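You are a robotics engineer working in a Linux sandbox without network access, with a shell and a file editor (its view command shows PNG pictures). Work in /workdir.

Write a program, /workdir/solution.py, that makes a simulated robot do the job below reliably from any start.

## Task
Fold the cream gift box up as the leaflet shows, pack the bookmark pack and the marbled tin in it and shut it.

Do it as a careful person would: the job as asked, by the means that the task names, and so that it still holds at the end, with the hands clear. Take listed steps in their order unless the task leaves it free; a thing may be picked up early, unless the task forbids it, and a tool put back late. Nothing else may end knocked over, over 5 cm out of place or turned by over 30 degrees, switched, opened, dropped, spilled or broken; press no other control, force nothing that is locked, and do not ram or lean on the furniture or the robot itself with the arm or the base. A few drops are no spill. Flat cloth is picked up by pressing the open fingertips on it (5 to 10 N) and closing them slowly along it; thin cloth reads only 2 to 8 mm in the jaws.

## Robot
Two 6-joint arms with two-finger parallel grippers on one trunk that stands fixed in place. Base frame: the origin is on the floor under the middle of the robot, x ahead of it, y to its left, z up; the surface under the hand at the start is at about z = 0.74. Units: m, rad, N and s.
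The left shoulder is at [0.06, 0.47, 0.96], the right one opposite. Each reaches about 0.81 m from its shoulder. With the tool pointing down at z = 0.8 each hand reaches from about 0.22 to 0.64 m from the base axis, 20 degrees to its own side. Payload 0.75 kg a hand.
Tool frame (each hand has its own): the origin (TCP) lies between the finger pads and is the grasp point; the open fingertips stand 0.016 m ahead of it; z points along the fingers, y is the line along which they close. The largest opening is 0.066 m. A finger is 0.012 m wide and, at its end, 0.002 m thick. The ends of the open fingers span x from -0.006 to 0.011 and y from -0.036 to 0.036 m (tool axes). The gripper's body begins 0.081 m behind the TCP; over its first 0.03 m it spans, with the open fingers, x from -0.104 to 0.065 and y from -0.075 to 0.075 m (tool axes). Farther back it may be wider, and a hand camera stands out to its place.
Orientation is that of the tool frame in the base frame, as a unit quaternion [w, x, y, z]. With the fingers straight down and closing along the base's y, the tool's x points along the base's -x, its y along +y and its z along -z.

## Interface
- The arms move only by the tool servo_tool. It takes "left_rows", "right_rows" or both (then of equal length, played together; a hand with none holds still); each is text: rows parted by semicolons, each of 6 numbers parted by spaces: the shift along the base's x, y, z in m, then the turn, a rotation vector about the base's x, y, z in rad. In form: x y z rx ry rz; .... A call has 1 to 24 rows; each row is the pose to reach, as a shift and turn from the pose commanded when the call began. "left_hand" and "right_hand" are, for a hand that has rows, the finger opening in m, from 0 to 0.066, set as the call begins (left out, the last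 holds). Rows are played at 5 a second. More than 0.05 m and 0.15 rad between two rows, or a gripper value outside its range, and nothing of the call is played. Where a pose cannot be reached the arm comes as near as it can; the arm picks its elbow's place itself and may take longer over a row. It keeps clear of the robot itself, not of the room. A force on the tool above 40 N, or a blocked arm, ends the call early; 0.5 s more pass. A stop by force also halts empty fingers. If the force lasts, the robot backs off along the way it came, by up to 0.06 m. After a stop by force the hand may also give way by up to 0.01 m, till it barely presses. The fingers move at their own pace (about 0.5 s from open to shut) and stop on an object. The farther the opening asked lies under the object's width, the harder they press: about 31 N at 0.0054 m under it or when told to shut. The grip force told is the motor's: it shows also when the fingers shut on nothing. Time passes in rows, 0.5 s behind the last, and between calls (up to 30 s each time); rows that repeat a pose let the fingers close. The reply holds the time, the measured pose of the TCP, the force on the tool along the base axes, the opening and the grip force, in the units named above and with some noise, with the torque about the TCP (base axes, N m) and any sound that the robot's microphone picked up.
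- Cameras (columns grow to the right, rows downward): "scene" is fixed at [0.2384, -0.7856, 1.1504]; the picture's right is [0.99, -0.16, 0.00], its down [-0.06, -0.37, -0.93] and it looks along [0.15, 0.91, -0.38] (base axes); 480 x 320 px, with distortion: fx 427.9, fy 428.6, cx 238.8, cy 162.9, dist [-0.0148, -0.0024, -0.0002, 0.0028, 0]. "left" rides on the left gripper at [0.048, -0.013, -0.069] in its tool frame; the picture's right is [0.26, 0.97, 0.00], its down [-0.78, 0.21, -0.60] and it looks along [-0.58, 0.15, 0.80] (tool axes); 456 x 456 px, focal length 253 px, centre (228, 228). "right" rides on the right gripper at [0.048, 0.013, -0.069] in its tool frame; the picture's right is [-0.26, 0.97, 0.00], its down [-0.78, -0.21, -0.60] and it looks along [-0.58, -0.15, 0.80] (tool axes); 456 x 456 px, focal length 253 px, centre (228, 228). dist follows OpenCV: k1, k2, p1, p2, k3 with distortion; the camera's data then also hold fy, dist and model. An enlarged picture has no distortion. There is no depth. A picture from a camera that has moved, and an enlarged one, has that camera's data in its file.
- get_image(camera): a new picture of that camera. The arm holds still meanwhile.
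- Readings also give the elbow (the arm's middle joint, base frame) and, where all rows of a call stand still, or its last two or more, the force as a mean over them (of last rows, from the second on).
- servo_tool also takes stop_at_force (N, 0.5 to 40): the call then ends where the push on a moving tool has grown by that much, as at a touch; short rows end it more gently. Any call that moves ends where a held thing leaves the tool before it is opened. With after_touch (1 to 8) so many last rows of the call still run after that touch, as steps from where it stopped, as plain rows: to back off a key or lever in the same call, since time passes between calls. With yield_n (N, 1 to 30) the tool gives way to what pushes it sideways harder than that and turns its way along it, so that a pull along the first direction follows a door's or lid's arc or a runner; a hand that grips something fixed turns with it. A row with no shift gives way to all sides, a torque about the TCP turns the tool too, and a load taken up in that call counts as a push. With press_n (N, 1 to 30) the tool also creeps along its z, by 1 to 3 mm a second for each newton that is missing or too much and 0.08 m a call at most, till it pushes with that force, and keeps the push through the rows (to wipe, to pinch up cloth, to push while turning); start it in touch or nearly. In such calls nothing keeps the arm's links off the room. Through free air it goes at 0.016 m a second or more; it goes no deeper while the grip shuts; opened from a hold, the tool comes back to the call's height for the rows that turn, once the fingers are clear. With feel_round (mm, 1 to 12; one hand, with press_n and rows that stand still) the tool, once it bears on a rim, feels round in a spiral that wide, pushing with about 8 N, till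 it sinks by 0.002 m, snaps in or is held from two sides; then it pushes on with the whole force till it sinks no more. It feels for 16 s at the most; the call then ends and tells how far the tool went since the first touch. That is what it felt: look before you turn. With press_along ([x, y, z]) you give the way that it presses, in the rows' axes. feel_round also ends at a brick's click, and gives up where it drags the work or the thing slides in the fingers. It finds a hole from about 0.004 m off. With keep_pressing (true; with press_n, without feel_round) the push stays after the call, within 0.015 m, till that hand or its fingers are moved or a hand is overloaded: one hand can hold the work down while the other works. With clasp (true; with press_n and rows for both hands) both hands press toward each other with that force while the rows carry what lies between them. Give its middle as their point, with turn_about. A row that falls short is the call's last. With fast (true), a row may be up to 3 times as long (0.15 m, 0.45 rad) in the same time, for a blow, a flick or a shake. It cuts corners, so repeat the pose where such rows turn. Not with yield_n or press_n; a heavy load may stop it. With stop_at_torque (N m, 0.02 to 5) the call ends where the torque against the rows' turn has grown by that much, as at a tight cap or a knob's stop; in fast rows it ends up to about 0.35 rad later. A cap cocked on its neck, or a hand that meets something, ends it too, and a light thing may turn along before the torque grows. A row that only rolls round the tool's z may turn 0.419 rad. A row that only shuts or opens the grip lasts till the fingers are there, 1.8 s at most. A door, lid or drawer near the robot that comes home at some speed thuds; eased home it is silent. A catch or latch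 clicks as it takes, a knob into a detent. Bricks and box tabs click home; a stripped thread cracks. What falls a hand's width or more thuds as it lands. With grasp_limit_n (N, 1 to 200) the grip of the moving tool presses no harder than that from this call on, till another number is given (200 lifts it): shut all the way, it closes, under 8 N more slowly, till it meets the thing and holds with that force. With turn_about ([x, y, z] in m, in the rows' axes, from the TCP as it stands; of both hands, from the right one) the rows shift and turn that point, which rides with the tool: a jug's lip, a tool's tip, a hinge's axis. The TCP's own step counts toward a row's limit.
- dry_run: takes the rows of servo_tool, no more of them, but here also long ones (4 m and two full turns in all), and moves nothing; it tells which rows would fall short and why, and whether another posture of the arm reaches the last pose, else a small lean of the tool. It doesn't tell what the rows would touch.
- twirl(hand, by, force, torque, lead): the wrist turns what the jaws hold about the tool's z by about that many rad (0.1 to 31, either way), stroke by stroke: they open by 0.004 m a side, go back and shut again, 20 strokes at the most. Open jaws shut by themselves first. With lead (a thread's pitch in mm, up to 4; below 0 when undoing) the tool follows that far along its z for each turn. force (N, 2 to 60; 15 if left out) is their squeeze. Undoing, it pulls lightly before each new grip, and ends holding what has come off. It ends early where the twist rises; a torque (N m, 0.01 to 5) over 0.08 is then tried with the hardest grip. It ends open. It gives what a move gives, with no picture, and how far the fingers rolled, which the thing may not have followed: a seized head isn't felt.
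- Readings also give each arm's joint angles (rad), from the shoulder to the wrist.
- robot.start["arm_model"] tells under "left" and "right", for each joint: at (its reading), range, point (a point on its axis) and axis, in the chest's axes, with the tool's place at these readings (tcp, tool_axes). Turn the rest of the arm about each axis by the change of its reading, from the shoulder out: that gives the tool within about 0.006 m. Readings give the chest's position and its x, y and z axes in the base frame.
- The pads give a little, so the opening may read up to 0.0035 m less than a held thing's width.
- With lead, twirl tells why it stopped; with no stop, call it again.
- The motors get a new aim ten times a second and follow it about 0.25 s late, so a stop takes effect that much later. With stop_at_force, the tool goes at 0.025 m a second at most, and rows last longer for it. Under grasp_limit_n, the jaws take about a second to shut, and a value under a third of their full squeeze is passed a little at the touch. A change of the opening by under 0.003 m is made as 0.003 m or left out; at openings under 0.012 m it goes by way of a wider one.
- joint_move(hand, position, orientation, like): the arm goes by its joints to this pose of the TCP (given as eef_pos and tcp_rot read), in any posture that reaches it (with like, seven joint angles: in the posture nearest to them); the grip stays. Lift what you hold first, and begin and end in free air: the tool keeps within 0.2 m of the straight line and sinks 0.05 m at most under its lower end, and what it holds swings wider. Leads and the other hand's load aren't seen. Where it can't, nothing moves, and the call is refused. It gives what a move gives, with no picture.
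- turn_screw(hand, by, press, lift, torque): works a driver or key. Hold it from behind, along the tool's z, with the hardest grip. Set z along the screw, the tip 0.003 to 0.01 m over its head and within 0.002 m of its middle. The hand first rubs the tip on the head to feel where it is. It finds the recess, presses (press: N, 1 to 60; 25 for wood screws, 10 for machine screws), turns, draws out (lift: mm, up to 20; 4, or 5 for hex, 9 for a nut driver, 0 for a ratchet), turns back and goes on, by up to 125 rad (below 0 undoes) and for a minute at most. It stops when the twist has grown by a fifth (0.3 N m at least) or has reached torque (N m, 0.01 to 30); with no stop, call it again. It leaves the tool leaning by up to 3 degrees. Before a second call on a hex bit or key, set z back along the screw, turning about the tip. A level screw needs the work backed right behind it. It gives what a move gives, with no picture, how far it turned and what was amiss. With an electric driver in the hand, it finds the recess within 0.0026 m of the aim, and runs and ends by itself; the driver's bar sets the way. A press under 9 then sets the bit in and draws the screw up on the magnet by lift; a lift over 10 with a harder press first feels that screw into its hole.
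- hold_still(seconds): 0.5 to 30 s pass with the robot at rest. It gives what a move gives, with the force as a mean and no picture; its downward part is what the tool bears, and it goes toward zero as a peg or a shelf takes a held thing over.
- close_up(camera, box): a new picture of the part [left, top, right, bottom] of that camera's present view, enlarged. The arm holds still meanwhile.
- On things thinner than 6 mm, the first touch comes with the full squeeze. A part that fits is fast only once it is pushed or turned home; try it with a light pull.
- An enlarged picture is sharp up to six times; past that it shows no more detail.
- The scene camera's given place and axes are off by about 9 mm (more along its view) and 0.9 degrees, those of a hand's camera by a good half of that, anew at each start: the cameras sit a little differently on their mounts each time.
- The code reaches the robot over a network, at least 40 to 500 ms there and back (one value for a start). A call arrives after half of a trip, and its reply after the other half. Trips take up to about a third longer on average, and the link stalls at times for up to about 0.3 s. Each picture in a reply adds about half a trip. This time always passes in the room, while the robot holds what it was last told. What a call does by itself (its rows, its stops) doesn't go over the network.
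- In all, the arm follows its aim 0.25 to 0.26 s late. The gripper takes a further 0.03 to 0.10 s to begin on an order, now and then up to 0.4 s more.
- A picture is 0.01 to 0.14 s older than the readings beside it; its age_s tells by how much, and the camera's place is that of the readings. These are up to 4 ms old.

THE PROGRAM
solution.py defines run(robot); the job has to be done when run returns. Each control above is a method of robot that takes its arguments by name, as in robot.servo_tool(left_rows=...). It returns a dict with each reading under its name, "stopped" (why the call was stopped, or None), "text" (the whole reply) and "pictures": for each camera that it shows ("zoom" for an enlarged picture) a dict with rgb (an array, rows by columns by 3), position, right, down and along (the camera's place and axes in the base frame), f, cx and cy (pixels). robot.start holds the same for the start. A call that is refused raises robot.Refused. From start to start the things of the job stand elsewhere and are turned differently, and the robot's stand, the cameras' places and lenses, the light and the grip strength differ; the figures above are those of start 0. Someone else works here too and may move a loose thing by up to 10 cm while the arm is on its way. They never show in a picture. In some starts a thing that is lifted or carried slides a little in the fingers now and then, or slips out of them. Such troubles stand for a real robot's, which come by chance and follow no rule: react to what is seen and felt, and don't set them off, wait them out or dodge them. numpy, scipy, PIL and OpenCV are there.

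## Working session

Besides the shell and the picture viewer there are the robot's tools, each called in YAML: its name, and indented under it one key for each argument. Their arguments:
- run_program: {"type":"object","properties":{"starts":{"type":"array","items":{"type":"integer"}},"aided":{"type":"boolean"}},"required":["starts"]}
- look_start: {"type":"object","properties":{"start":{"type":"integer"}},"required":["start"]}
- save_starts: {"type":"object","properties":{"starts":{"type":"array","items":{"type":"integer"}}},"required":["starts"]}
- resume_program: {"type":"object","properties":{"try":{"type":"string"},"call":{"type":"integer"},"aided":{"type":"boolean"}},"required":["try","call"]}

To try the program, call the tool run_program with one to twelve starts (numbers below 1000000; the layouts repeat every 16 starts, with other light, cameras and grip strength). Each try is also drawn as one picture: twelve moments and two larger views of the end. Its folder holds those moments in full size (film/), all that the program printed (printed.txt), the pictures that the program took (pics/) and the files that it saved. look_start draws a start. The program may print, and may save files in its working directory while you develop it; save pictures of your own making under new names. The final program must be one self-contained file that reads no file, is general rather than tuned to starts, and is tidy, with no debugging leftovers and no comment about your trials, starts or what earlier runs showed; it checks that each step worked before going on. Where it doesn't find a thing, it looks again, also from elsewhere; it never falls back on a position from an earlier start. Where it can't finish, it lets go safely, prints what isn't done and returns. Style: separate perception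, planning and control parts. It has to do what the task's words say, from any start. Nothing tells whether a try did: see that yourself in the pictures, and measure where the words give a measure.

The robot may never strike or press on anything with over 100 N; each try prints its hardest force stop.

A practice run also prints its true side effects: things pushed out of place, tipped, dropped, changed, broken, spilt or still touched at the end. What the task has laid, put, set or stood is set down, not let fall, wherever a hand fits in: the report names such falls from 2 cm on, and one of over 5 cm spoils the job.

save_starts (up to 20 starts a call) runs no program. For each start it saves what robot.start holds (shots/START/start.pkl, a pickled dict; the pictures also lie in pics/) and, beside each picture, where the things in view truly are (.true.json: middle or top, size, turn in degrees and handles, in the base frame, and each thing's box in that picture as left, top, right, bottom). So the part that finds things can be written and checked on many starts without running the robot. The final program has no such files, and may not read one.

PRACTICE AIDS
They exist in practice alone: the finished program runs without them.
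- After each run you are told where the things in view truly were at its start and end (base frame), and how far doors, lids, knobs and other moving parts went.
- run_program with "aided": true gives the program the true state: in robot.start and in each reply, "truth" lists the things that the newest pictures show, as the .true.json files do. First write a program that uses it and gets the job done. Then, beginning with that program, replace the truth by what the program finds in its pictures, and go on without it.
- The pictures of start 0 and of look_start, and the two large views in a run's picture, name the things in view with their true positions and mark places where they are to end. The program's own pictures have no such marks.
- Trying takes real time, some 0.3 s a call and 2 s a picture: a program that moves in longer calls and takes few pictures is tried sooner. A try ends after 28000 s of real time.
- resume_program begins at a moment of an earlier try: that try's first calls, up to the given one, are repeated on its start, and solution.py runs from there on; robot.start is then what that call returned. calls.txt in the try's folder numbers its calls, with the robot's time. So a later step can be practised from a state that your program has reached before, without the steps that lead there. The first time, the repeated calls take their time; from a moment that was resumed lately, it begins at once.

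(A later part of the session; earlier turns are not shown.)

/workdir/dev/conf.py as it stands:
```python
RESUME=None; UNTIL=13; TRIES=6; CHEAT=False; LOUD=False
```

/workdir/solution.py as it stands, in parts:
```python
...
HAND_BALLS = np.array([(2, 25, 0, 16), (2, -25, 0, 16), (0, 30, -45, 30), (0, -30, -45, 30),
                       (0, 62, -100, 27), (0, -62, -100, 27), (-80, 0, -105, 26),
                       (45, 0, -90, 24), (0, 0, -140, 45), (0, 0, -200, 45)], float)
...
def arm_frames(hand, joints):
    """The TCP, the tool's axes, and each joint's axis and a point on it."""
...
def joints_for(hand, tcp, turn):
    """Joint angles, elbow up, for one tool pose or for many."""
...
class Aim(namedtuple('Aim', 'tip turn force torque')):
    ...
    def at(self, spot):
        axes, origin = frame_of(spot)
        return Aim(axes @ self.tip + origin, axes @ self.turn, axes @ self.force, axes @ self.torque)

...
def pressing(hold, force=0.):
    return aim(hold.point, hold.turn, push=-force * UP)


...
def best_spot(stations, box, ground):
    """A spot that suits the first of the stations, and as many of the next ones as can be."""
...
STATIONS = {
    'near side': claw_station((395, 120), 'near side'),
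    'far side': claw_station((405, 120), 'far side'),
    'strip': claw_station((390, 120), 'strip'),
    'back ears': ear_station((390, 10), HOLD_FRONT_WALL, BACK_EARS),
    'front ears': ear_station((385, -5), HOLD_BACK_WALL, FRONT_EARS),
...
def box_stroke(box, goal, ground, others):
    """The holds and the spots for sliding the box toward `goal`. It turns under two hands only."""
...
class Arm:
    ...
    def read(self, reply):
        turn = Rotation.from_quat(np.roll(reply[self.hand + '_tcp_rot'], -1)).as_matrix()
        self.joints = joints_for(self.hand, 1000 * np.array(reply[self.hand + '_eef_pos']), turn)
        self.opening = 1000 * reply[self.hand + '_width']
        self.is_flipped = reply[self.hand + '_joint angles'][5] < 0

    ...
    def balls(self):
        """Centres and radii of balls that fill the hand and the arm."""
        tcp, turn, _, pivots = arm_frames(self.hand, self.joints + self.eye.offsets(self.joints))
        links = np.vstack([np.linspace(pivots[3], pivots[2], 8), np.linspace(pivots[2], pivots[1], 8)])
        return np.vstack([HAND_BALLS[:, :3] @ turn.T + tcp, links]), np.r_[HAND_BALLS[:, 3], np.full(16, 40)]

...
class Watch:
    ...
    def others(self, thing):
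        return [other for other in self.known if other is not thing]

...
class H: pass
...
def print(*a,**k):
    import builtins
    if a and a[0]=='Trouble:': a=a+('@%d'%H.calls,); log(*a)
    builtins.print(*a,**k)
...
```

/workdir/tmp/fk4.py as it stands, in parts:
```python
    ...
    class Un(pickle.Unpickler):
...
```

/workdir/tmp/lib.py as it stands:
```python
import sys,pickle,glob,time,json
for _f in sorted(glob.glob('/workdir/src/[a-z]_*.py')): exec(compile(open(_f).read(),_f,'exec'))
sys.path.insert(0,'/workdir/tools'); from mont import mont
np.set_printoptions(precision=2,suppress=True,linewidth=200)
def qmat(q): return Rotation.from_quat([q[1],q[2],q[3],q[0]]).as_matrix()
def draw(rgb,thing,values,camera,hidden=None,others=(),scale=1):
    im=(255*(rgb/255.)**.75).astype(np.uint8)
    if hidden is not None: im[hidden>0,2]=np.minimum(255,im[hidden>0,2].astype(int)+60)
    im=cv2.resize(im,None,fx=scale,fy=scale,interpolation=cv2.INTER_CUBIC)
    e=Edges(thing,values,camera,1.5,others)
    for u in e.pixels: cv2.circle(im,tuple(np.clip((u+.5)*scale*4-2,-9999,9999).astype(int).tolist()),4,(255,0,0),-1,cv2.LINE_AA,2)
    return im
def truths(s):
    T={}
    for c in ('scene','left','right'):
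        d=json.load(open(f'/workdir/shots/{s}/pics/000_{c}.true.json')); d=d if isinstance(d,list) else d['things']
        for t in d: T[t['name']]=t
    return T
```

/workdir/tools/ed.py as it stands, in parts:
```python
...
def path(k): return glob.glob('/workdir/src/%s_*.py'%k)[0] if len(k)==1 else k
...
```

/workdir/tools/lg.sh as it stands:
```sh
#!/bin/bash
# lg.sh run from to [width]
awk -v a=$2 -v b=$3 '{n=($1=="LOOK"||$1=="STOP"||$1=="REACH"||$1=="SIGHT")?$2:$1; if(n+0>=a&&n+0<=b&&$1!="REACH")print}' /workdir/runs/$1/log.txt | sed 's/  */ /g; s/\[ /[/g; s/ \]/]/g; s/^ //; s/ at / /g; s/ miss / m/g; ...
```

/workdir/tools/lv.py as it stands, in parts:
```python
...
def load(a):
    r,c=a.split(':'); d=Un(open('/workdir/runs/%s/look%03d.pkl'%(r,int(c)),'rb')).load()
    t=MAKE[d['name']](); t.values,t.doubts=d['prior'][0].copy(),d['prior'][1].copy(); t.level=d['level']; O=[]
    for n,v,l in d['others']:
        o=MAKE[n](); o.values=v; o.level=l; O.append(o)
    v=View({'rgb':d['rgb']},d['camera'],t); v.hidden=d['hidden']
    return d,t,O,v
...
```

```bash
cd /workdir; cat src/e_control.py; cat dev/h1.py
```

```text
# ======================================================================================
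# Control
# ======================================================================================

STIFFNESS = np.array([70., 290., 250., 35., 130., 8.])  # of the joints, in N m / rad
DRIFT = np.diag([.003] * 3 + [.006] * 3) ** 2  # of a command that the robot has set anew
ROWS_PER_CALL = 24
FULL_SQUEEZE = 200


def jacobian(hand, joints):
    """How the TCP shifts (in m) and turns with each joint."""
    tcp, _, axes, pivots = arm_frames(hand, joints)
    return np.vstack([np.cross(axes, tcp - pivots).T / 1000, axes.T])


def gravity_torques(hand, joints):
    tcp, turn, axes, pivots = arm_frames(hand, joints)
    centres = np.array([pivots[1:3].mean(0), pivots[2:4].mean(0), tcp - turn @ [10, 0, 115]])
    weights = np.array([7.8, 6.9, 7.4]) * (np.arange(6)[:, None] <= [1, 2, 5])
    return np.einsum('jk,jkn,jn->j', weights, np.cross(centres - pivots[:, None], -UP) / 1000, axes)


def steps_between(first, second, step, turn_step):
    turn = np.linalg.norm(rotvec(second.turn @ first.turn.T)) / DEG
    return int(np.ceil(max(np.linalg.norm(second.tcp - first.tcp) / step, turn / turn_step, 1)))


def subdivided(starts, ends, step, turn_step):
    """Equally many aims for each hand, from after its start up to its end."""
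    count = max(steps_between(starts[hand], ends[hand], step, turn_step) for hand in ends)
    return [{hand: starts[hand].toward(ends[hand], k / count) for hand in ends} for k in range(1, count + 1)]


def swing(hand, start, end, pace):
    """Aims along which all joints turn evenly, by up to `pace` each time, and so stay in their
    ranges. None of them is lower than the straight line."""
    ends = [joints_for(hand, goal.tcp, goal.turn) for goal in (start, end)]
    count = 2 + int(max(np.linalg.norm(end.tip - start.tip) / 200, abs(ends[1] - ends[0]).max(),
                        1.5 * np.linalg.norm(end.turn[:, 2] - start.turn[:, 2])) / pace)
    aims = [aim_of_tool(*tool_pose(hand, joints)) for joints in np.linspace(*ends, count)]
    heights = np.linspace(start.tip[2], end.tip[2], count)
    return [goal.raised(max(0, height - goal.tip[2])) for goal, height in zip(aims, heights)][1:-1] + [end]


class Arm:
    """An arm with soft joints. They stay behind their command by an offset, by sag, by friction
    and by the load; the arm learns the first three as it moves, and commands that much ahead."""

    def __init__(self, hand, start):
        self.hand = hand
        self.read(start)
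        self.eye = HandEye(hand, *tool_pose(hand, self.joints), stated_camera(start['pictures'][hand]))
        self.lag = np.r_[np.zeros(6), 0, -1.5, -3, -10, -20, -2, 2.5, 16, 8, 6, 6, 4] / 1000
        self.covariance = np.diag(np.r_[np.zeros(6), .01, 1.5, 3, 10, 15, 3, 1, 4, 3, 3, 3, 3] / 1000) ** 2
        self.signs, self.trim = np.zeros(6), np.zeros(3)
        self.anchor()

    def read(self, reply):
        turn = Rotation.from_quat(np.roll(reply[self.hand + '_tcp_rot'], -1)).as_matrix()
        self.joints = joints_for(self.hand, 1000 * np.array(reply[self.hand + '_eef_pos']), turn)
        self.opening = 1000 * reply[self.hand + '_width']
        self.is_flipped = reply[self.hand + '_joint angles'][5] < 0

    @property
    def pose(self):
        return aim_of_tool(*self.eye.tool(self.joints)).shifted(self.eye.bias)

    def balls(self):
        """Centres and radii of balls that fill the hand and the arm."""
        tcp, turn, _, pivots = arm_frames(self.hand, self.joints + self.eye.offsets(self.joints))
        links = np.vstack([np.linspace(pivots[3], pivots[2], 8), np.linspace(pivots[2], pivots[1], 8)])
        return np.vstack([HAND_BALLS[:, :3] @ turn.T + tcp, links]), np.r_[HAND_BALLS[:, 3], np.full(16, 40)]

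    def anchor(self):
        """Follows the robot where it drops its command for the measured pose."""
        self.due, self.run, self.goal = self.joints, np.zeros(6), self.pose
        self.command = self._command(self.joints, np.zeros(6), 0)
        self.covariance[:6, :6] += DRIFT

    def fall_short(self, command):
        """Follows the robot where it has come only as near to a command as it can."""
        goal, pose = self.goal, self.pose
        self.command = aim(command.tip + pose.tip - goal.tip, pose.turn @ goal.turn.T @ command.turn)
        self.goal = goal._replace(tip=pose.tip, turn=pose.turn)
        self.covariance[:6, :6] += DRIFT
        if self.is_flipped or np.linalg.norm(pose.tip - goal.tip) > 25:
            raise Trouble('the %s hand does not reach its aim' % self.hand)

    def command_for(self, goal):
        true = joints_for(self.hand, goal.tcp + self.trim - self.eye.bias, goal.turn)
        due = true - self.eye.offsets(true)
        change, self.due = due - self.due, due
        self.run = np.where(change * self.run >= 0, self.run + change, change)
        turned = abs(self.run) > .0015
        turned[1:3] &= goal.force[2] > -3
        self.signs = np.where(turned, np.sign(self.run), self.signs)
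        load = jacobian(self.hand, due).T @ np.r_[goal.force, goal.torque] / STIFFNESS
        return self._command(due, self.signs, load)

    def learn(self, before):
        """Learns from the joints that came, slowly and freely, from `before` to where they are."""
        behind = joints_for(self.hand, self.command.tcp, self.command.turn) - self.joints
        moved = (abs(self.run) > .012) & ((self.joints - before) * self.signs > .008)
        noises = np.array([1.5, 2, 3, 4, 4, 4]) / 1000
        for terms, lag, noise in zip(self._lag_terms(self.joints, self.signs)[moved], behind[moved], noises[moved]):
            gain = self.covariance @ terms / (terms @ self.covariance @ terms + noise ** 2)
            self.lag += gain * (lag - terms @ self.lag)
            self.covariance -= np.outer(gain, terms @ self.covariance)

    def _command(self, joints, signs, load):
        tcp, turn = tool_pose(self.hand, joints + self._lag_terms(joints, signs)[:, 6:] @ self.lag[6:] + load)
        return aim_of_tool(tcp + 1000 * self.lag[:3], turn @ rotation(self.lag[3:6]))

    def _lag_terms(self, joints, signs):
        forward = jacobian(self.hand, joints)
        inverse = forward.T @ np.linalg.inv(forward @ forward.T + 1e-6 * np.eye(6))
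        return np.c_[inverse[:, :3], inverse[:, 3:] @ tool_pose(self.hand, joints)[1],
                     np.diag(gravity_torques(self.hand, joints)), np.diag(signs)]


class Motion:
    """Moves the two arms."""

    def __init__(self, robot):
        self.robot, self.clicks = robot, 0
        self.arms = {hand: Arm(hand, robot.start) for hand in HANDS}

    def call(self, control, **arguments):
        try:
            reply = getattr(self.robot, control)(**arguments)
        except self.robot.Refused as refusal:
            raise Trouble('the robot refused: %s' % refusal)
        if 'left_eef_pos' in reply:
            for arm in self.arms.values():
                arm.read(reply)
        self.clicks += ''.join(re.findall('heard: (.*)', reply['text'])).count('click')
        return reply

    def move(self, paths, openings=None, step=35., turn_step=8.4, hold=0, squeeze=None, lead=None,
             fast=False, carrying=False):
        """Takes hands through their lists of aims, and stays at the last for `hold` rows.
        With `lead`, that part of what a fingertip then misses is added to its next aims."""
        steps, last = [], {hand: self.arms[hand].goal for hand in paths}
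        for k in range(max(map(len, paths.values()))):
            following = {hand: path[min(k, len(path) - 1)] for hand, path in paths.items()}
            steps += subdivided(last, following, step, turn_step)
            last = following
        settings = {hand + '_hand': float(np.clip(opening, 0, WIDE)) / 1000
                    for hand, opening in (openings or {}).items() if opening is not None}
        settings.update({'grasp_limit_n': squeeze} if squeeze else {}, **{'fast': True} if fast else {})
        for hand in paths:
            self.arms[hand].trim *= lead is not None
        steps += [last] * hold
        while steps:
            steps = self._play(steps, settings, carrying)
        for hand in paths:
            arm = self.arms[hand]
            arm.trim = np.clip(arm.trim + (lead or 0) * (last[hand].tip - arm.pose.tip), -12, 12)

    def _play(self, steps, settings, carrying):
        """Plays steps till they end or the robot cuts a call short, and returns those left over."""
        arms = [self.arms[hand] for hand in steps[0]]
        limits = (148, 25.2) if settings.get('fast') else (49, 8.5)
        rows, owners, states, commands = [], [], [], [{arm.hand: arm.command for arm in arms}]
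        for k, goals in enumerate(steps):
            commands.append({arm.hand: arm.command_for(goals[arm.hand]) for arm in arms})
            rows += subdivided(*commands[-2:], *limits)
            owners += [k] * (len(rows) - len(owners))
            states.append({arm.hand: (goals[arm.hand], arm.due, arm.run, arm.signs) for arm in arms})
        for first in range(0, len(rows), ROWS_PER_CALL):
            chunk = rows[first:first + ROWS_PER_CALL]
            texts = {arm.hand + '_rows': ';'.join(self._row(arm.command, row[arm.hand]) for row in chunk) for arm in arms}
            reply = self.call('servo_tool', **texts, **settings)
            cut = reply['stopped'] or ' '.join(re.findall(r'\w+ hand out of reach.*', reply['text']))
            row = first + min(int(re.search(r'row (\d+)|$', cut).group(1) or len(chunk)), len(chunk)) - 1
            for arm in arms:
                arm.command = rows[row][arm.hand]
                arm.goal, arm.due, arm.run, arm.signs = states[owners[row]][arm.hand]
            if reply['stopped']:
                return self._resume(steps[owners[row]:], reply['stopped'], carrying)
            if cut:
                for arm in arms:
                    if arm.hand + ' hand out of reach' in cut:
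                        arm.fall_short(commands[owners[row] + 1][arm.hand])
                return steps[owners[row] + 1:]
        return []

    def _resume(self, steps, stop, carrying):
        """The steps to go on with after a stop, at which the robot drops both arms' commands."""
        pressing_hands = {hand: arm.goal for hand, arm in self.arms.items() if arm.goal.force.any()}
        for arm in self.arms.values():
            arm.anchor()
        if carrying or 'left the tool' not in stop:
            raise Trouble(stop)
        return [{**pressing_hands, **goals} for goals in steps]

    @staticmethod
    def _row(origin, command):
        numbers = np.r_[(command.tcp - origin.tcp) / 1000, rotvec(command.turn @ origin.turn.T)]
        return ' '.join('%.5f' % number for number in numbers)

    def travel(self, hand, goal, floor, opening, signs=None):
        """Brings a free hand to its aim, keeping above `floor` on the way. It arrives slowly:
        from above, or with the joints turning as `signs` says."""
        arm, end = self.arms[hand], goal.raised(22)
        if signs is not None:
            end = aim_of_tool(*tool_pose(hand, joints_for(hand, goal.tcp, goal.turn) - .035 * signs))
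        start, over = (pose.raised(max(0, floor - pose.tip[2])) for pose in (arm.goal, end))
        path = [start] + swing(hand, start, over, .3)
        if end.tip[2] < floor:
            path += [over, end]
        self.move({hand: path}, {hand: opening}, step=75, turn_step=25, squeeze=FULL_SQUEEZE, fast=True)
        before = arm.joints
        self.move({hand: [goal]}, step=8, turn_step=1.5)
        if np.allclose(arm.goal.tip, goal.tip):
            arm.learn(before)

    def rise(self, hand, height):
        """Takes the load off a hand and lifts it straight up, to `height` above the table."""
        goal = self.arms[hand].goal
        self.move({hand: [goal.raised(6), goal.raised(max(12, TABLE + height - goal.tip[2]))]})

    def back_out(self, hand, floor):
        """Loosens a hand's grip, wherever it is, and draws it back along its fingers."""
        arm = self.arms[hand]
        goal = arm.goal.raised(4 + 7 * abs(arm.goal.turn[2, 1]))
        if goal.tip[2] < floor:
            self.move({hand: [goal]})
            self.move({hand: [goal, goal, goal.shifted(-45 * goal.turn[:, 2])]}, {hand: arm.opening + 14}, step=15,
                      squeeze=FULL_SQUEEZE)
            self.rise(hand, floor - TABLE)

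    def unflip(self, hand):
        """Brings a raised arm whose wrist has turned over back to its posture at the start."""
        arm, start = self.arms[hand], self.robot.start
        if arm.is_flipped:
            self.call('joint_move', hand=hand, position=start[hand + '_eef_pos'], orientation=start[hand + '_tcp_rot'],
                      like=start[hand + '_joint angles'])
            arm.anchor()


# ---------------- dev harness
import pickle,os,time,traceback,json
exec(open('/workdir/dev/conf.py').read())
NAMES={'front':'front wall','rim':'wall top','inner':'inner wall','back':'back wall','lid':'lid','flap':'lid flap'}
for _a,_b in (('near','left'),('far','right')):
    NAMES.update({_a+' side':_b+' side',_a+' front ear':_b+' front ear',_a+' back ear':_b+' back ear',_a+' wing':_b+' lid wing'})
SHORT={k:''.join(w[0] for w in k.split()) if ' ' in k else k[:2] for k in NAMES}
class H: pass
H.truth={}; H.nr=0; H.calls=0; H.time=0; H.looks=0; H.fresh=set()
def log(*a):
    with open('log.txt','a') as f: f.write(' '.join(map(str,a))+'\n')
def say(*a): print(*a); log(*a)
def note(r):
    if r.get('truth'): H.fresh=set()
    for t in r.get('truth',[]):
        n=t['name'].replace('cream gift box','').strip() or 'box'; H.truth[n]=t; H.fresh.add(n)
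    H.time=r.get('time',H.time)
def true_angles(): return {k:H.truth[n]['now'] for k,n in NAMES.items() if n in H.truth}
def true_spot():
    T=H.truth; loc={'left side':(-91.5,0),'right side':(91.5,0),'front wall':(0,-66.6),'back wall':(0,66.6)}
    ns=[n for n in loc if n in H.fresh]
    if len(ns)<2: return np.full(3,np.nan)
    A=np.array([loc[n] for n in ns]); B=1000*np.array([T[n]['pivot'][:2] for n in ns]); a=A-A.mean(0);bb=B-B.mean(0)
    y=np.arctan2((a[:,0]*bb[:,1]-a[:,1]*bb[:,0]).sum(),(a*bb).sum()); return np.r_[B.mean(0)-about(2,y)[:2,:2]@A.mean(0),y/DEG]
def angles_text(): return ' '.join('%s=%.0f'%(SHORT[k],v) for k,v in true_angles().items() if abs(v)>1.5 and NAMES[k] in H.fresh)
class Pk(pickle.Pickler):
    def persistent_id(s,o):
        if o is H.robot: return 'robot'
        if isinstance(o,type) and globals().get(o.__name__) is o: return o.__name__
class Un(pickle.Unpickler):
    def persistent_load(s,n): return H.robot if n=='robot' else globals()[n]
def dump(o,p):
    with open(p,'wb') as f: Pk(f).dump(o)
_call=Motion.call
def call(self,c,**k):
    H.calls+=1; r=_call(self,c,**k); note(r)
    if c=='servo_tool':
        hs=[h for h in HANDS if h+'_rows' in k]; sp=H.job.box.spot; A=frame_of(sp)[0]
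        extra=[l for l in r['text'].split('\n') if 'heard' in l or 'out of reach' in l]
        log('  %d t%.0f'%(H.calls,H.time),*['%s n%d at %s miss %s w%.1f F%s g%.0f'%(h[0].upper(),k[h+'_rows'].count(';')+1,to_local(sp,self.arms[h].pose.tip),(self.arms[h].pose.tip-H.goals[h].tip)@A,self.arms[h].opening,np.round(np.array(r[h+'_ft_force'])@A),r[h+'_finger_force']) for h in hs],'|',angles_text(),*extra)
        if r['stopped']: (log if 'left the tool' in r['stopped'] else say)('STOP',H.calls,r['stopped'][11:200].replace('the commanded pose is now the measured one','').replace('the force on the tool passed its limit at',''))
        elif any('reach' in l for l in extra): H.nr+=1; (say if H.nr<3 else log)('REACH',H.calls,extra[-1][:5],extra[-1][62:130])
    return r
Motion.call=call
_play=Motion._play
def play(self,steps,*a): H.goals=steps[-1]; return _play(self,steps,*a)
Motion._play=play
_shoot=Watch.shoot
def shoot(self,hand): H.shot=_shoot(self,hand); return H.shot
Watch.shoot=shoot
_adopt=Watch._adopt
def adopt(self,thing,fit): H.fits.append(fit); return _adopt(self,thing,fit)
Watch._adopt=adopt; H.fits=[]
_look=Watch.look
def look(self,hand,thing,searches=(NEAR,),load=None,guesses=({},)):
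    prior=(thing.values.copy(),thing.doubts.copy()); H.fits=[]; eye=pickle.loads(pickle.dumps((self.arms[hand].eye.errors,self.arms[hand].eye.bias)))
    t0=time.process_time(); ok=_look(self,hand,thing,searches,load,guesses); H.looks+=1; f=H.fits[-1]; v=self.view(H.shot)
    dump(dict(rgb=H.shot.picture['rgb'],camera=v.camera,hidden=v.hidden,name=thing.name,prior=prior,fit=f,ok=ok,searches=searches,guesses=guesses,level=thing.level,others=[(o.name,o.values.copy(),o.level) for o in self.others(thing)],truth=true_angles(),fresh=[k for k in NAMES if NAMES[k] in H.fresh],spot=true_spot()),'look%03d.pkl'%H.calls)
    s='LOOK %d %s %s ok=%d q=%.2f n=%d tries=%d cpu%.1f spot %s d%s bias %s'%(H.calls,hand[0],thing.name,ok,quality(f),len(f.seen),len(H.fits),time.process_time()-t0,f.values[:3],f.values[:3]-prior[0][:3],self.arms[hand].eye.bias)
    bad=not ok
    if thing.creases:
        e=f.values[:3]-true_spot(); e[2]=wrapped(e[2]); s+=' err %s'%e
        for k,a in true_angles().items():
            i=thing.index[k]
            if NAMES[k] in H.fresh and (abs(a)>1.5 or abs(f.values[i])>1.5):
                s+=' %s=%.0f/%.0f~%.0f'%(SHORT[k],f.values[i],a,f.doubts[i]); bad|=abs(f.values[i]-a)>max(7,3*f.doubts[i]) and k not in('rim','inner')
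            if CHEAT and NAMES[k] in H.fresh: thing.expect(k,a,2 if a>3 else .5)
    else:
        t=H.truth.get(thing.name) or H.truth.get('marbled tin'); s+=' true %s %.0f'%(1000*np.array(t['centre']),t['yaw']) if t else ''
    (say if bad and LOUD else log)(s); return ok
Watch.look=look
_sight=Watch.sight_blank
def sight(self,shot):
    ok=_sight(self,shot); log('SIGHT',H.calls,shot.hand[0],ok,self.box.spot,true_spot()); return ok
Watch.sight_blank=sight
_take=Job.take
def print(*a,**k):
    import builtins
    if a and a[0]=='Trouble:': a=a+('@%d'%H.calls,); log(*a)
    builtins.print(*a,**k)
def run(robot):
    np.set_printoptions(precision=1,suppress=True,linewidth=250); H.robot=robot; first=0
    if RESUME:
        first=int(str(RESUME[1]).strip('f'))
        with open('/workdir/runs/%s/ck%02d%s.pkl'%(RESUME[0],first,'f'*('f' in str(RESUME[1]))),'rb') as f: job,H.calls,H.truth=Un(f).load()
        for t,n in zip([job.box]+job.watch.items,(make_box(),make_pack(),make_tin())): t.slabs=n.slabs; t.is_red=n.is_red
        exec(globals().get('PATCH',''))
    else: note(robot.start); job=Job(robot)
    H.job=job; steps=job.steps()
    if globals().get('EXP'):
        try: exec(open('/workdir/dev/'+EXP).read(),globals())
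        except Exception: say(traceback.format_exc()[-700:])
        return
    try:
        for k,(name,step) in enumerate(steps):
            if k<first or k>=UNTIL: continue
            dump((job,H.calls,H.truth),'ck%02d.pkl'%k); log('== STEP',k,name,'call',H.calls); c0=H.calls
            ok=job.take(step,TRIES)
            if not ok: job.take(job.recover); dump((job,H.calls,H.truth),'ck%02df.pkl'%k); log('== STEP',str(k)+'f','failed call',H.calls); raise Trouble('')
            say('%d %s @%d-%d t%.0f'%(k,name.split()[-1],c0,H.calls,H.time),job.box.spot,angles_text())
        dump((job,H.calls,H.truth),'ck%02d.pkl'%min(UNTIL,len(steps)))
        if UNTIL>=len(steps): job.recover()
    except Trouble as e: say('FAILED',k,name,'@',H.calls,e,angles_text())
    except Exception: say(traceback.format_exc()[-900:])
```

```bash
cd /workdir; ls runs/073_start79 | head -30; sed -n 54,60p runs/073_start79/calls.txt | cut -c1-1500; cat src/a_geometry.py
```

```text
calls.txt
ck00.pkl
ck01.pkl
ck02.pkl
ck03.pkl
ck04.pkl
ck05.pkl
ck06.pkl
ck07.pkl
ck08.pkl
ck09.pkl
ck10.pkl
ck11.pkl
ck12.pkl
ck13.pkl
film
film.png
log.txt
look053.pkl
look070.pkl
look087.pkl
look095.pkl
look122.pkl
look130.pkl
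look138.pkl
look146.pkl
look161.pkl
look164.pkl
look172.pkl
look180.pkl
54 94.2 s servo_tool
55 95.6 s servo_tool
56 97.4 s servo_tool
57 98.8 s servo_tool
58 99.8 s servo_tool
59 102.0 s servo_tool
60 103.2 s servo_tool
"""Folds the gift box, packs the bookmark pack and the tin in it, and shuts it.

Lengths are in mm and forces in N. Joint angles are in rad, all other angles in degrees.
A spot is (x, y, yaw) on the table. In the box's own frame x runs along the front wall,
y from the front wall to the lid and z up from the table.

The parts: geometry, shapes of the things, perception, planning, control, skills, the job.
"""
import copy
import functools
import itertools
import re
from collections import namedtuple

import cv2
import numpy as np
from scipy import ndimage
from scipy.optimize import least_squares
from scipy.spatial.transform import Rotation


class Trouble(Exception):
    """A step did not go as planned."""


# ======================================================================================
# Geometry
# ======================================================================================

DEG = np.pi / 180
UP = np.array([0., 0., 1.])
TABLE = 740.
HANDS = ('left', 'right')
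SHOULDER = {'left': np.array([60., 470., 960.]), 'right': np.array([60., -470., 960.])}
UPPER_ARM = np.array([59.55, 0., 300.])
FOREARM = 300.
WRIST_TO_TCP = 199.8
TIP = np.array([2.5, 0., 16.])  # between the fingertips, in the tool frame
WIDE = 66.

# Balls (x, y, z, radius) that fill the hand, in the tool frame.
HAND_BALLS = np.array([(2, 25, 0, 16), (2, -25, 0, 16), (0, 30, -45, 30), (0, -30, -45, 30),
                       (0, 62, -100, 27), (0, -62, -100, 27), (-80, 0, -105, 26),
                       (45, 0, -90, 24), (0, 0, -140, 45), (0, 0, -200, 45)], float)


def sind(angle):
    return np.sin(angle * DEG)


def cosd(angle):
    return np.cos(angle * DEG)


def heading(angle):
    return np.array([cosd(angle), sind(angle)])


def wrapped(angle):
    return (angle + 180) % 360 - 180


def unit(vector):
    return vector / np.maximum(np.linalg.norm(vector, axis=-1, keepdims=True), 1e-9)


def rotation(vector):
    return Rotation.from_rotvec(vector).as_matrix()


def rotvec(matrix):
    return Rotation.from_matrix(matrix).as_rotvec()


def about(axis, radians):
    """Rotation matrices about coordinate axis 0, 1 or 2."""
    i, j = (axis + 1) % 3, (axis + 2) % 3
    matrix = np.zeros(np.shape(radians) + (3, 3))
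    matrix[..., axis, axis] = 1
    matrix[..., i, i] = matrix[..., j, j] = np.cos(radians)
    matrix[..., j, i] = np.sin(radians)
    matrix[..., i, j] = -np.sin(radians)
    return matrix


def frame_of(spot):
    """Axes and origin of one spot or of many."""
    spot = np.asarray(spot, float)
    return about(2, spot[..., 2] * DEG), spot * [1, 1, 0] + TABLE * UP


def to_world(spot, points):
    axes, origin = frame_of(spot)
    return np.atleast_2d(points) @ np.swapaxes(axes, -1, -2) + origin[..., None, :]


def to_local(spot, points):
    axes, origin = frame_of(spot)
    return (points - origin) @ axes


def grid(*axes):
    return np.stack(np.meshgrid(*axes, indexing='ij'), -1).reshape(-1, len(axes)).astype(float)


def arm_frames(hand, joints):
    """The TCP, the tool's axes, and each joint's axis and a point on it."""
    turns = list(itertools.accumulate(map(about, (2, 1, 1, 2, 1, 2), joints), np.matmul))
    shoulder = SHOULDER[hand]
    elbow = shoulder + turns[1] @ UPPER_ARM
    wrist = elbow + FOREARM * turns[2][:, 2]
    axes = np.array([turn[:, k] for turn, k in zip(turns, (2, 1, 1, 2, 1, 2))])
    pivots = np.array([shoulder, shoulder, elbow, wrist, wrist, wrist])
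    return wrist + WRIST_TO_TCP * turns[5][:, 2], turns[5], axes, pivots


def tool_pose(hand, joints):
    return arm_frames(hand, joints)[:2]


def joints_for(hand, tcp, turn):
    """Joint angles, elbow up, for one tool pose or for many."""
    x, y, z = np.moveaxis(tcp - WRIST_TO_TCP * turn[..., 2] - SHOULDER[hand], -1, 0)
    upper, crank = np.linalg.norm(UPPER_ARM), np.arctan2(UPPER_ARM[0], UPPER_ARM[2])
    bend = np.arccos(np.clip((x * x + y * y + z * z - upper ** 2 - FOREARM ** 2)
                             / (2 * upper * FOREARM), -1, 1))
    waist = np.arctan2(y, x)
    shoulder = (np.arctan2(np.hypot(x, y), z) - crank
                - np.arctan2(FOREARM * np.sin(bend), upper + FOREARM * np.cos(bend)))
    elbow = bend + crank
    rest = np.swapaxes(about(2, waist) @ about(1, shoulder + elbow), -1, -2) @ turn
    return np.stack([waist, shoulder, elbow, np.arctan2(rest[..., 1, 2], rest[..., 0, 2]),
                     np.arccos(np.clip(rest[..., 2, 2], -1, 1)),
                     np.arctan2(rest[..., 2, 1], -rest[..., 2, 0])], -1)


def hand_turn(closing, lean=(0, 0)):
    """Fingers down and closing along a level direction, the wrist leaning over by `lean`."""
    across = np.array([closing[0], closing[1], 0.])
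    upright = np.stack([np.cross(across, -UP), across, -UP], 1)
    return rotation(np.cross(UP, [lean[0], lean[1], 0.]) * DEG) @ upright


class Aim(namedtuple('Aim', 'tip turn force torque')):
    """A goal for a hand: the point between the fingertips, the tool's axes, and the force
    and the torque about the TCP (N m) that the hand is to exert there."""

    @property
    def tcp(self):
        return self.tip - self.turn @ TIP

    def shifted(self, shift):
        return self._replace(tip=self.tip + shift)

    def raised(self, height):
        return aim(self.tip + height * UP, self.turn)

    def at(self, spot):
        axes, origin = frame_of(spot)
        return Aim(axes @ self.tip + origin, axes @ self.turn, axes @ self.force, axes @ self.torque)

    def toward(self, other, part):
        turn = rotation(rotvec(other.turn @ self.turn.T) * part) @ self.turn
        mix = lambda a, b: a + (b - a) * part
        return Aim(mix(self.tip, other.tip), turn, mix(self.force, other.force),
                   mix(self.torque, other.torque))


def aim(point, turn, finger=0., push=(0, 0, 0)):
    """Puts on `point` the fingertip that lies `finger` off the middle, along the closing axis."""
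    push = np.asarray(push, float)
    lever = turn @ (TIP + [0, finger, 0]) / 1000
    return Aim(np.asarray(point, float) - finger * turn[:, 1], turn, push, np.cross(lever, push))


def aim_of_tool(tcp, turn):
    return aim(tcp + turn @ TIP, turn)
```

```bash
cd /workdir; cat tmp/fk4.py; cat > tmp/b79.py <<'EOF'
import sys,pickle,numpy as np
sys.path.insert(0,'/workdir')
src=open('/workdir/solution.py').read()
G={}
exec(compile(src,'solution','exec'),G)
globals().update(G)
H.robot=None
with open('runs/073_start79/ck02.pkl','rb') as f: job,_,_=Un(f).load()
np.set_printoptions(precision=1,suppress=True,linewidth=200)
box=job.box; print(box.spot)
for spot in ([318.8,-32.8,-25.6],[324.6,-17,-22.5]):
    box.values[:3]=spot
    stations=list(STATIONS.values())
    goal=best_spot(stations[:5],box,job.watch.ground)
    holds,spots=box_stroke(box,goal,job.watch.ground,job.watch.others(box))
    print(goal)
    for h in holds:
        print(h.hand,h.point,h.turn.round(2).tolist())
    h=holds[1]
    for s in np.vstack([box.spot,spots])[:8]:
        g=pressing(h).at(s); balls=HAND_BALLS[:,:3]@g.turn.T+g.tcp
        j=joints_for('right',g.tcp,g.turn); tcp,turn,axes,piv=arm_frames('right',j)
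        print(s,'tip',g.tip,'joints',j.round(2).tolist(),'minx',(balls[:,0]-HAND_BALLS[:,3]).min(),'wrist',piv[3],'elbow',piv[2])
EOF
python3 tmp/b79.py
```

```text
import sys,os; sys.path.insert(0,'/workdir/tmp')
from fake import *
import lib
os.makedirs('/tmp/fk',exist_ok=True); os.chdir('/tmp/fk')
G=globals()
for K in sys.argv[1:]:
    r=Fake(0)
    class Un(pickle.Unpickler):
        def persistent_load(s,n): return r if n=='robot' else G[n]
    job,_,_=Un(open(glob.glob('/workdir/runs/%s/ck01.pkl'%K)[-1],'rb')).load(); w=job.watch; out=[]
    for h,a in job.arms.items(): r.p[h]=(a.command.tcp/1000,a.command.turn)
    def look(hand,thing,searches=None,load=None,guesses=None):
        thing.doubts[:]=1; return True
    w.look=look; w.sight_blank=lambda s:True
    def st(t,h,sp): out.append(t.name[0]+''.join(x.hand[0] for x in h).upper()); Worker._stroke(job,t,h,sp)
    job._stroke=st; B=job.box
    A={'near side':{},'far side':{'near side':85},'strip':{'far side':85},'back ears':{'rim':7},'front ears':{n:90 for n in BACK_EARS},'front':{n:85 for n in FRONT_EARS},'near wing':dict(zip(FRONT_CREASES,LOCKED)),'far wing':{'near wing':92},'flap':{'far wing':95},'back':{'flap':50},'pack':{'back':35},'shut':{}}
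    try:
        job.make_room()
        for n,a in A.items():
            for c,v in a.items(): B.expect(c,v,1)
            if job.bring(n): out.append('%s%s s%.0f'%(n,B.spot.round().astype(int).tolist(),w.ground.support(to_world(B.spot,BLANK_MIDDLE))[0]))
            if not STATIONS[n].suits(B,w.ground): out.append('UNSUIT %s %.0f'%(n,STATIONS[n].strain(B.spot,B,w.ground)[0]))
    except Trouble as e: out.append('TROUBLE %s'%e)
    print(K,int(K.split('start')[1])%16,' '.join(out).replace(', ',','),flush=True)Traceback (most recent call last):
  File "/workdir/tmp/b79.py", line 10, in <module>
    box=job.box; print(box.spot)
                 ~~~~~^^^^^^^^^^
  File "solution", line 2330, in print
ValueError: The truth value of an array with more than one element is ambiguous. Use a.any() or a.all()
```

```bash
cd /workdir; sed -i 's/^globals().update(G)/G.pop("print"); globals().update(G)/' tmp/b79.py; python3 tmp/b79.py
```

```text
[319.  -32.8 -25.7]
[390. 140.   0.]
left [-60. 210.   3.] [[-1.0, 0.0, 0.0], [0.0, 1.0, 0.0], [0.0, 0.0, -1.0]]
right [  60.  -140.     3.9] [[-0.67, -0.71, 0.22], [-0.67, 0.71, 0.22], [-0.31, -0.0, -0.95]]
[318.8 -32.8 -25.6] tip [ 312.4 -185.   743.9] joints [0.94, 0.42, 2.2, -0.6, 0.31, 1.16] minx 206.70267644029664 wrist [ 251.8 -206.3  949.9] elbow [ 163.7 -327.4 1209.9]
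[324.2 -19.9 -23.6] tip [ 323.  -172.2  743.9] joints [0.93, 0.45, 2.14, -0.53, 0.33, 1.05] minx 218.07373397067613 wrist [ 263.1 -195.6  949.9] elbow [ 169.  -322.7 1204.9]
[329.6  -6.9 -21.7] tip [ 333.6 -159.2  743.9] joints [0.93, 0.48, 2.08, -0.47, 0.35, 0.94] minx 229.54299217016933 wrist [ 274.6 -184.6  949.9] elbow [ 174.4 -317.8 1199.4]
[335.    6.1 -19.7] tip [ 344.3 -145.9  743.9] joints [0.92, 0.51, 2.01, -0.4, 0.37, 0.84] minx 241.10121398157833 wrist [ 286.2 -173.4  949.9] elbow [ 179.9 -312.8 1193.4]
[340.4  19.2 -17.7] tip [ 355.  -132.4  743.9] joints [0.91, 0.54, 1.94, -0.35, 0.4, 0.74] minx 252.73905726829764 wrist [ 297.8 -161.9  949.9] elbow [ 185.3 -307.6 1186.8]
[345.9  32.4 -15.8] tip [ 365.6 -118.6  743.9] joints [0.91, 0.57, 1.87, -0.3, 0.42, 0.65] minx 264.44708584878236 wrist [ 309.5 -150.   949.9] elbow [ 190.9 -302.2 1179.7]
[351.4  45.6 -13.8] tip [ 376.3 -104.6  743.9] joints [0.9, 0.61, 1.79, -0.25, 0.46, 0.57] minx 276.2157806420987 wrist [ 321.3 -138.   949.9] elbow [ 196.4 -296.6 1171.8]
[356.8  58.9 -11.8] tip [386.9 -90.4 743.9] joints [0.9, 0.65, 1.71, -0.21, 0.49, 0.49] minx 288.0355509113896 wrist [ 333.1 -125.6  949.9] elbow [ 202.  -290.9 1163.2]
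[390. 140.   0.]
left [-60. 210.   3.] [[-1.0, 0.0, 0.0], [0.0, 1.0, 0.0], [0.0, 0.0, -1.0]]
right [  60.  -140.     3.9] [[-0.67, -0.71, 0.22], [-0.67, 0.71, 0.22], [-0.31, -0.0, -0.95]]
[324.6 -17.  -22.5] tip [ 326.5 -169.3  743.9] joints [0.93, 0.45, 2.13, -0.51, 0.33, 1.0] minx 221.98693866267854 wrist [ 267.  -193.9  949.9] elbow [ 171.  -322.  1203.6]
[330.   -4.2 -20.6] tip [ 336.8 -156.4  743.9] joints [0.92, 0.48, 2.06, -0.44, 0.35, 0.89] minx 233.17688803378348 wrist [ 278.2 -182.9  949.9] elbow [ 176.2 -317.2 1198.1]
[335.4   8.6 -18.8] tip [ 347.2 -143.3  743.9] joints [0.92, 0.51, 2.0, -0.38, 0.37, 0.8] minx 244.44304452727437 wrist [ 289.5 -171.7  949.9] elbow [ 181.5 -312.1 1192.1]
[340.8  21.5 -16.9] tip [ 357.5 -129.9  743.9] joints [0.91, 0.55, 1.93, -0.33, 0.4, 0.71] minx 255.7773018666618 wrist [ 300.8 -160.2  949.9] elbow [ 186.8 -306.9 1185.5]
[346.2  34.4 -15. ] tip [ 367.9 -116.3  743.9] joints [0.91, 0.58, 1.86, -0.28, 0.43, 0.62] minx 267.1714808513645 wrist [ 312.2 -148.5  949.9] elbow [ 192.2 -301.5 1178.4]
[351.6  47.4 -13.1] tip [ 378.3 -102.6  743.9] joints [0.9, 0.62, 1.78, -0.24, 0.46, 0.54] minx 278.6173381152026 wrist [ 323.7 -136.5  949.9] elbow [ 197.6 -296.  1170.6]
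[357.1  60.5 -11.2] tip [388.6 -88.6 743.9] joints [0.9, 0.65, 1.7, -0.2, 0.49, 0.47] minx 290.10657495360067 wrist [ 335.2 -124.3  949.9] elbow [ 203.  -290.3 1162. ]
[362.6  73.6  -9.4] tip [399.  -74.3 743.9] joints [0.9, 0.69, 1.62, -0.17, 0.53, 0.4] minx 301.63084621004833 wrist [ 346.7 -111.8  949.9] elbow [ 208.5 -284.5 1152.6]
```

```bash
cd /workdir; ls runs/073_start79/pics | head -40; ls runs/073_start79/film; cat runs/073_start79/printed.txt | head -20; cat tools/pv.py; grep -c . runs/073_start79/log.txt; tools/lg.sh 073_start79 80 100 200
```

```text
000_left.json
000_left.png
000_right.json
000_right.png
000_scene.json
000_scene.png
001_scene.json
001_scene.png
007_left.json
007_left.png
011_left.json
011_left.png
015_left.json
015_left.png
019_left.json
019_left.png
022_left.json
022_left.png
026_left.json
026_left.png
029_left.json
029_left.png
036_right.json
036_right.png
040_right.json
040_right.png
045_right.json
045_right.png
049_right.json
049_right.png
053_right.json
053_right.png
056_right.json
056_right.png
060_right.json
060_right.png
066_left.json
066_left.png
087_left.json
087_left.png
00_0s.png
01_35s.png
02_71s.png
03_113s.png
04_162s.png
05_228s.png
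06_286s.png
07_395s.png
08_550s.png
09_679s.png
10_800s.png
11_928s.png
0 things @0-48 t79 [319.  -32.8 -25.7] 
1 room @48-48 t79 [319.  -32.8 -25.7] 
STOP 57 row 4 (right hand):  40 N (the readings are from after the stop); 
Trouble: stopped in row 4 (right hand): the force on the tool passed its limit at 40 N (the readings are from after the stop); the commanded pose is now the measured one @57
STOP 74 row 5 (right hand):  40 N (the readings are from after the stop); 
Trouble: stopped in row 5 (right hand): the force on the tool passed its limit at 40 N (the readings are from after the stop); the commanded pose is now the measured one @74
2 ready @48-119 t200 [389.2 127.6  -2. ] 
3 up @119-204 t336 [390.  133.2  -1.9] ns=82 nfe=-5 nbe=-5 fs=86 ffe=-8 fbe=-8
4 wall @204-215 t354 [388.5 135.6  -2.1] ri=8 ns=82 nfe=-5 nbe=-5 fs=85 ffe=-8 fbe=-8
5 in @215-247 t421 [387.4 138.   -2.1] ri=8 ns=83 nbe=91 fs=86 ffe=-8 fbe=88
6 in @247-290 t503 [384.1  -4.4  -3.8] ri=8 ns=83 nfe=84 nbe=91 fs=84 ffe=82 fbe=88
7 wall @290-329 t580 [384.3  -0.   -4. ] fr=90 ri=79 in=100 ns=89 nfe=90 nbe=88 fs=89 ffe=90 fbe=88
8 up @329-427 t748 [375.4 -10.   -6.1] fr=90 ri=80 in=100 fl=45 nfe=90 nbe=88 nw=94 fs=89 fbe=87 fw=92
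9 wall @427-443 t780 [377.9 -10.5  -5.9] fr=90 ri=80 in=100 fl=44 ns=89 nfe=90 nbe=89 nw=90 fs=89 ffe=90 fbe=88
10 pack @443-465 t815 [378.8  -9.6  -6.1] fr=90 ri=80 in=100 ba=36 fl=44 ns=89 nfe=90 nbe=89 nw=90 ffe=90 fbe=88
11 tin @465-488 t847 [378.3  -8.8  -6.1] fr=90 ri=80 in=100 ba=36 fl=44 ns=89 nfe=90 nbe=89 nw=90 ffe=90 fw=92
12 box @488-527 t919 [376.3  -9.3  -6.5] fr=90 ri=81 in=98 ba=88 li=95 fl=85 ns=90 nfe=90 nw=90 fs=90 ffe=90 fw=91
import sys,glob,os
from PIL import Image,ImageDraw
# usage: pv.py RUN n n n ... (picture numbers)  -> tmp/pv.png
run=glob.glob('/workdir/runs/'+sys.argv[1])[0]
fs=sorted(glob.glob(run+'/pics/*.png'))
sel=[]
for a in sys.argv[2:]:
    if '-' in a:
        i,j=map(int,a.split('-')); sel+=fs[i:j+1]
    else: sel.append(fs[int(a)])
n=len(sel); c=4 if n>6 else 3; s=320 if n>6 else 420
W=Image.new('RGB',(c*s,((n+c-1)//c)*s))
for k,f in enumerate(sel):
    im=Image.open(f).convert('RGB'); im.thumbnail((s,s)); ImageDraw.Draw(im).text((3,3),'%d %s'%(fs.index(f),os.path.basename(f)),fill=(255,255,0))
    W.paste(im,((k%c)*s,(k//c)*s))
W.save('/workdir/tmp/pv.png')
557
80 t133 R n2 [53.4 -136.8 61.4] m[-2.7 -4.6 -1.5] w30.4 F[1. -0. -7.] g0 | 
81 t135 L n4 [-106.1 266.6 219.5] m[-1.2 -0.6 -2.5] w65.7 F[0. -1. -5.] g0 | 
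82 t136 L n3 [-106.5 267.8 195.4] m[-1.6 0.6 -4.6] w65.7 F[0. 0. 4.] g0 | 
83 t139 R n5 [97.3 -234.3 221.5] m[-4.6 -2.6 -0.5] w66.0 F[-0. 1. -5.] g0 | 
84 t140 R n3 [98.4 -235.6 197.5] m[-3.5 -4. -2.5] w66.0 F[1. 1. 4.] g0 | 
85 t142 L n4 [-59.6 206.9 95.1] m[0.4 -3.1 0.1] w65.7 F[-7. 3. 1.] g0 | 
86 t144 L n3 [-61.2 207. 71.6] m[-1.2 -3. -1.4] w65.7 F[1. -1. 4.] g0 | 
LOOK 87 l box ok=1 q=0.81 n=85 tries=1 cpu0.2 spot [330.2 -2.6 -20.2] d[5.6 14.4 2.3] bias [-0.3 -1.1 0.4] err [0.3 0.6 0.2]
88 t146 R n4 [61.6 -140.8 94.5] m[1.6 -0.8 -1.4] w66.0 F[-0. 1. 4.] g0 | 
89 t147 R n3 [62.2 -141. 73.3] m[2.2 -1. -0.7] w66.0 F[1. 1. 4.] g0 | 
90 t149 L n5 [-61.7 213.1 3.1] m[-1.7 3.1 0.1] w16.2 F[-1. -0. 5.] g0 R n5 [62.8 -143. 5.3] m[2.8 -3. 1.4] w15.8 F[1. 2. 3.] g0 | 
91 t152 L n12 [-119. 328.5 3.2] m[3.2 -2.3 0.2] w15.5 F[7. -6. 13.] g0 R n12 [113.5 36.4 3.6] m[2. -7.4 -0.3] w16.2 F[-5. -15. 9.] g0 | 
92 t154 L n2 [-121.1 331.6 3.] m[1. 0.8 -0.] w15.5 F[9. -4. 12.] g0 R n2 [114.9 42.5 3.4] m[3.4 -1.3 -0.5] w15.8 F[-4. -17. 10.] g0 | 
93 t155 L n2 [-58.1 210. 15.6] m[1.9 0. 0.6] w16.2 F[-1. 0. -7.] g0 R n2 [60.3 -143.2 14.3] m[0.3 -3.2 -1.6] w15.8 F[10. 14. -6.] g0 | 
94 t156 L n3 [-58.8 210.3 103.8] m[1.2 0.3 0.8] w65.7 F[0. -0. -6.] g0 R n3 [60.9 -142.9 104.] m[0.9 -2.9 0.1] w66.0 F[0. 1. -6.] g0 | 
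LOOK 95 l box ok=1 q=0.84 n=85 tries=1 cpu0.2 spot [388.8 128.9 -1.9] d[-1.2 -11.1 -1.9] bias [0. 0.8 0.5] err [-0.7 3.4 0.2]
96 t159 R n7 [-41.4 -403.7 222.3] m[3.8 -3.1 0.3] w66.0 F[6. 6. 0.] g0 | 
97 t160 R n3 [-42.4 -403.6 198.7] m[2.7 -2.9 -1.3] w66.0 F[1. 1. 4.] g0 | 
98 t162 L n4 [-62. 139.3 222.7] m[1.5 0.3 0.7] w65.7 F[2. -1. -5.] g0 | 
99 t163 L n3 [-62.1 139.4 199.2] m[1.4 0.4 -0.8] w65.7 F[1. -0. 3.] g0 | 
100 t166 R n7 [-32.6 -64.9 245.] m[-1.6 -2.8 2.3] w66.0 F[-8. -15. -5.] g0 | 
```

```bash
cd /workdir; for r in runs/073_*/; do r=$(basename $r); a=$(grep '== STEP 4' runs/$r/log.txt | awk '{print $NF}'); b=$(grep '== STEP 5' runs/$r/log.txt | awk '{print $NF}'); echo "$r: $(tools/lg.sh $r $((a+1)) $b 400 | grep -v LOOK | sed 's/.* L n\([0-9]*\) \[[^]]*\] m\[[^]]*\] w\([0-9.]*\) .*/\2/' | cut -c1-20| tr '\n' ' ') | $(tools/lg.sh $r $((a+1)) $b 400 | grep LOOK | grep -o ' \(ri\|in\|fr\)=[^ ]*' | tr '\n' ' ')"; done; a=$(grep '== STEP 4' runs/073_start78/log.txt | awk '{print $NF}'); tools/lg.sh 073_start78 $a $((a+14)) 170; a=$(grep '== STEP 7' runs/073_start78/log.txt | awk '{print $NF}');  tools/lg.sh 073_start78 $a $((a+24)) 170
```

```text
073_start61: 65.7 65.7 65.7 65.3 58.7 55.4 66.0 66.0 66.0  |  ri=7/8~3 
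073_start66: 65.8 65.8 65.8 65.8 58.3 55.0 66.0 66.0 66.0  |  ri=6/6~3 
073_start67: 66.0 66.0 66.0 64.8 59.2 51.8 66.0 66.0 66.0  |  ri=8/8~3 
073_start68: 66.0 66.0 66.0 64.5 62.0 62.0 61.7 58.3 66.0 66.0 66.0  |  ri=7/8~3 
073_start70: 65.5 65.5 65.5 65.8 57.2 54.3 66.0 66.0 66.0  |  ri=6/7~3 
073_start71: 66.0 66.0 66.0 65.7 60.4 56.8 65.7 65.7 65.7  |  ri=8/8~3 
073_start72: 65.9 65.9 65.9 64.7 58.9 52.6 65.5 65.5 65.5  |  ri=7/7~3 
073_start74: 65.9 65.9 65.9 64.7 59.3 55.8 65.5 65.5 65.5  |  ri=7/7~3 
073_start76: 65.7 65.7 43.7 43.3 43.2 43.7 65.7 65.7 65.7 65.7 65.0 59.5 41.5 57.4 65.5 65.5 65.5 65.4 60.0 56.3 66.0 66.0 66.0  |  ri=3/3~3  ri=8/9~3 
073_start77: 65.8 65.8 65.8 64.8 58.8 55.7 66.0 66.0 66.0  |  ri=6/6~3 
073_start78: 65.9 65.9 43.9 43.9 43.9 43.9 65.9 65.9 65.9 65.9 65.9 57.2 38.9 54.7 65.9 65.9 65.9 65.9 65.9 65.9  |  ri=12/2~5  ri=7/2~3 
073_start79: 66.0 66.0 66.0 66.0 60.4 55.8 65.7 65.7 65.7  |  ri=7/8~3 
LOOK 165 l box ok=1 q=0.89 n=84 tries=1 cpu1.0 spot [393.2 123.7 5.6] d[-6.9 1.7 -0.5] bias [0.5 -0.1 0.4] err [9. -3.3 -0.] ns=82/82~2 nfe=-3/-4~1 nbe=-7/-4~5 fs=84/83~1
166 t261 L n5 [-3.9 15. 91.9] m[-3.9 0. -3.7] w65.9 F[7. -9. -4.] g0 | ns=82 nfe=-4 nbe=-4 fs=83 ffe=-4 fbe=-4
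167 t262 L n3 [-3.1 14.1 72.8] m[-3.1 -0.9 -0.8] w65.9 F[0. -3. 4.] g0 | ns=82 nfe=-4 nbe=-4 fs=83 ffe=-4 fbe=-4
LOOK 168 l box ok=1 q=0.84 n=107 tries=1 cpu0.5 spot [392.6 124.3 5.6] d[-0.6 0.6 -0.] bias [0.2 -0.2 0.7] err [8.4 -2.7 -0.1] ns=82/82~2 nfe=-3/-4~1 nbe=-7/-4~5 fs=85/83
169 t264 L n5 [-2.4 12.8 3.5] m[-2.4 -2.2 -0.1] w43.9 F[-1. 1. 9.] g0 | ns=82 nfe=-4 nbe=-4 fs=83 ffe=-4 fbe=-4
170 t265 L n2 [-10.5 25.5 3.9] m[-0. -6.3 0.2] w43.9 F[8. -10. 9.] g0 | ns=82 nfe=-4 nbe=-4 fs=83 ffe=-4 fbe=-4
171 t266 L n2 [-12.4 28.7 3.8] m[-1.9 -3.2 0.2] w43.9 F[7. -12. 10.] g0 | ns=82 nfe=-4 nbe=-4 fs=83 ffe=-4 fbe=-4
172 t267 L n2 [-2.9 12.7 12.9] m[-2.9 -2.3 -2.7] w43.9 F[-1. 0. -7.] g0 | ns=82 nfe=-4 nbe=-4 fs=83 ffe=-4 fbe=-4
173 t269 L n3 [-2.5 12.3 101.1] m[-2.5 -2.7 -2.5] w65.9 F[-1. 0. -6.] g0 | ns=82 nfe=-4 nbe=-4 fs=83 ffe=-4 fbe=-4
LOOK 174 l box ok=1 q=0.85 n=136 tries=1 cpu0.4 spot [380.2 138.6 5.4] d[-0.4 -1.4 -0.2] bias [-0. 0.1 -0.1] err [7.2 -2.1 0.1] ns=82/82~2 nfe=-3/-4~1 nbe=-7/-4~5 fs=85/8
175 t271 L n5 [-6.1 -138.5 94.6] m[-6.1 -2.5 0.1] w65.9 F[-10. 15. -1.] g0 | ns=82 nfe=-4 nbe=-4 fs=83 ffe=-4 fbe=-4
176 t272 L n3 [-5.3 -139.4 73.] m[-5.3 -3.4 0.5] w65.9 F[2. -2. 4.] g0 | ns=82 nfe=-4 nbe=-4 fs=83 ffe=-4 fbe=-4
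LOOK 177 l box ok=1 q=0.88 n=86 tries=1 cpu0.4 spot [380.2 138.7 5.] d[-0. 0.1 -0.4] bias [-0. 0. 1.6] err [7.2 -2. -0.3] ns=82/82~2 nfe=-3/-4~1 nbe=-7/-4~5 fs=85/83~1 ff
178 t274 L n2 [-1.8 -141. 22.7] m[-1.8 -3.8 1.5] w65.9 F[-9. 15. 2.] g0 | ns=82 nfe=-4 nbe=-4 fs=83 ffe=-4 fbe=-4
179 t275 L n5 [-1.4 -139.8 0.4] m[-1.4 -2.5 -0.7] w65.9 F[8. -11. 19.] g0 | ns=82 nfe=-4 nbe=-4 fs=83 ffe=-4 fbe=-4bash: 267
483: arithmetic syntax error in expression (error token is "483")
```

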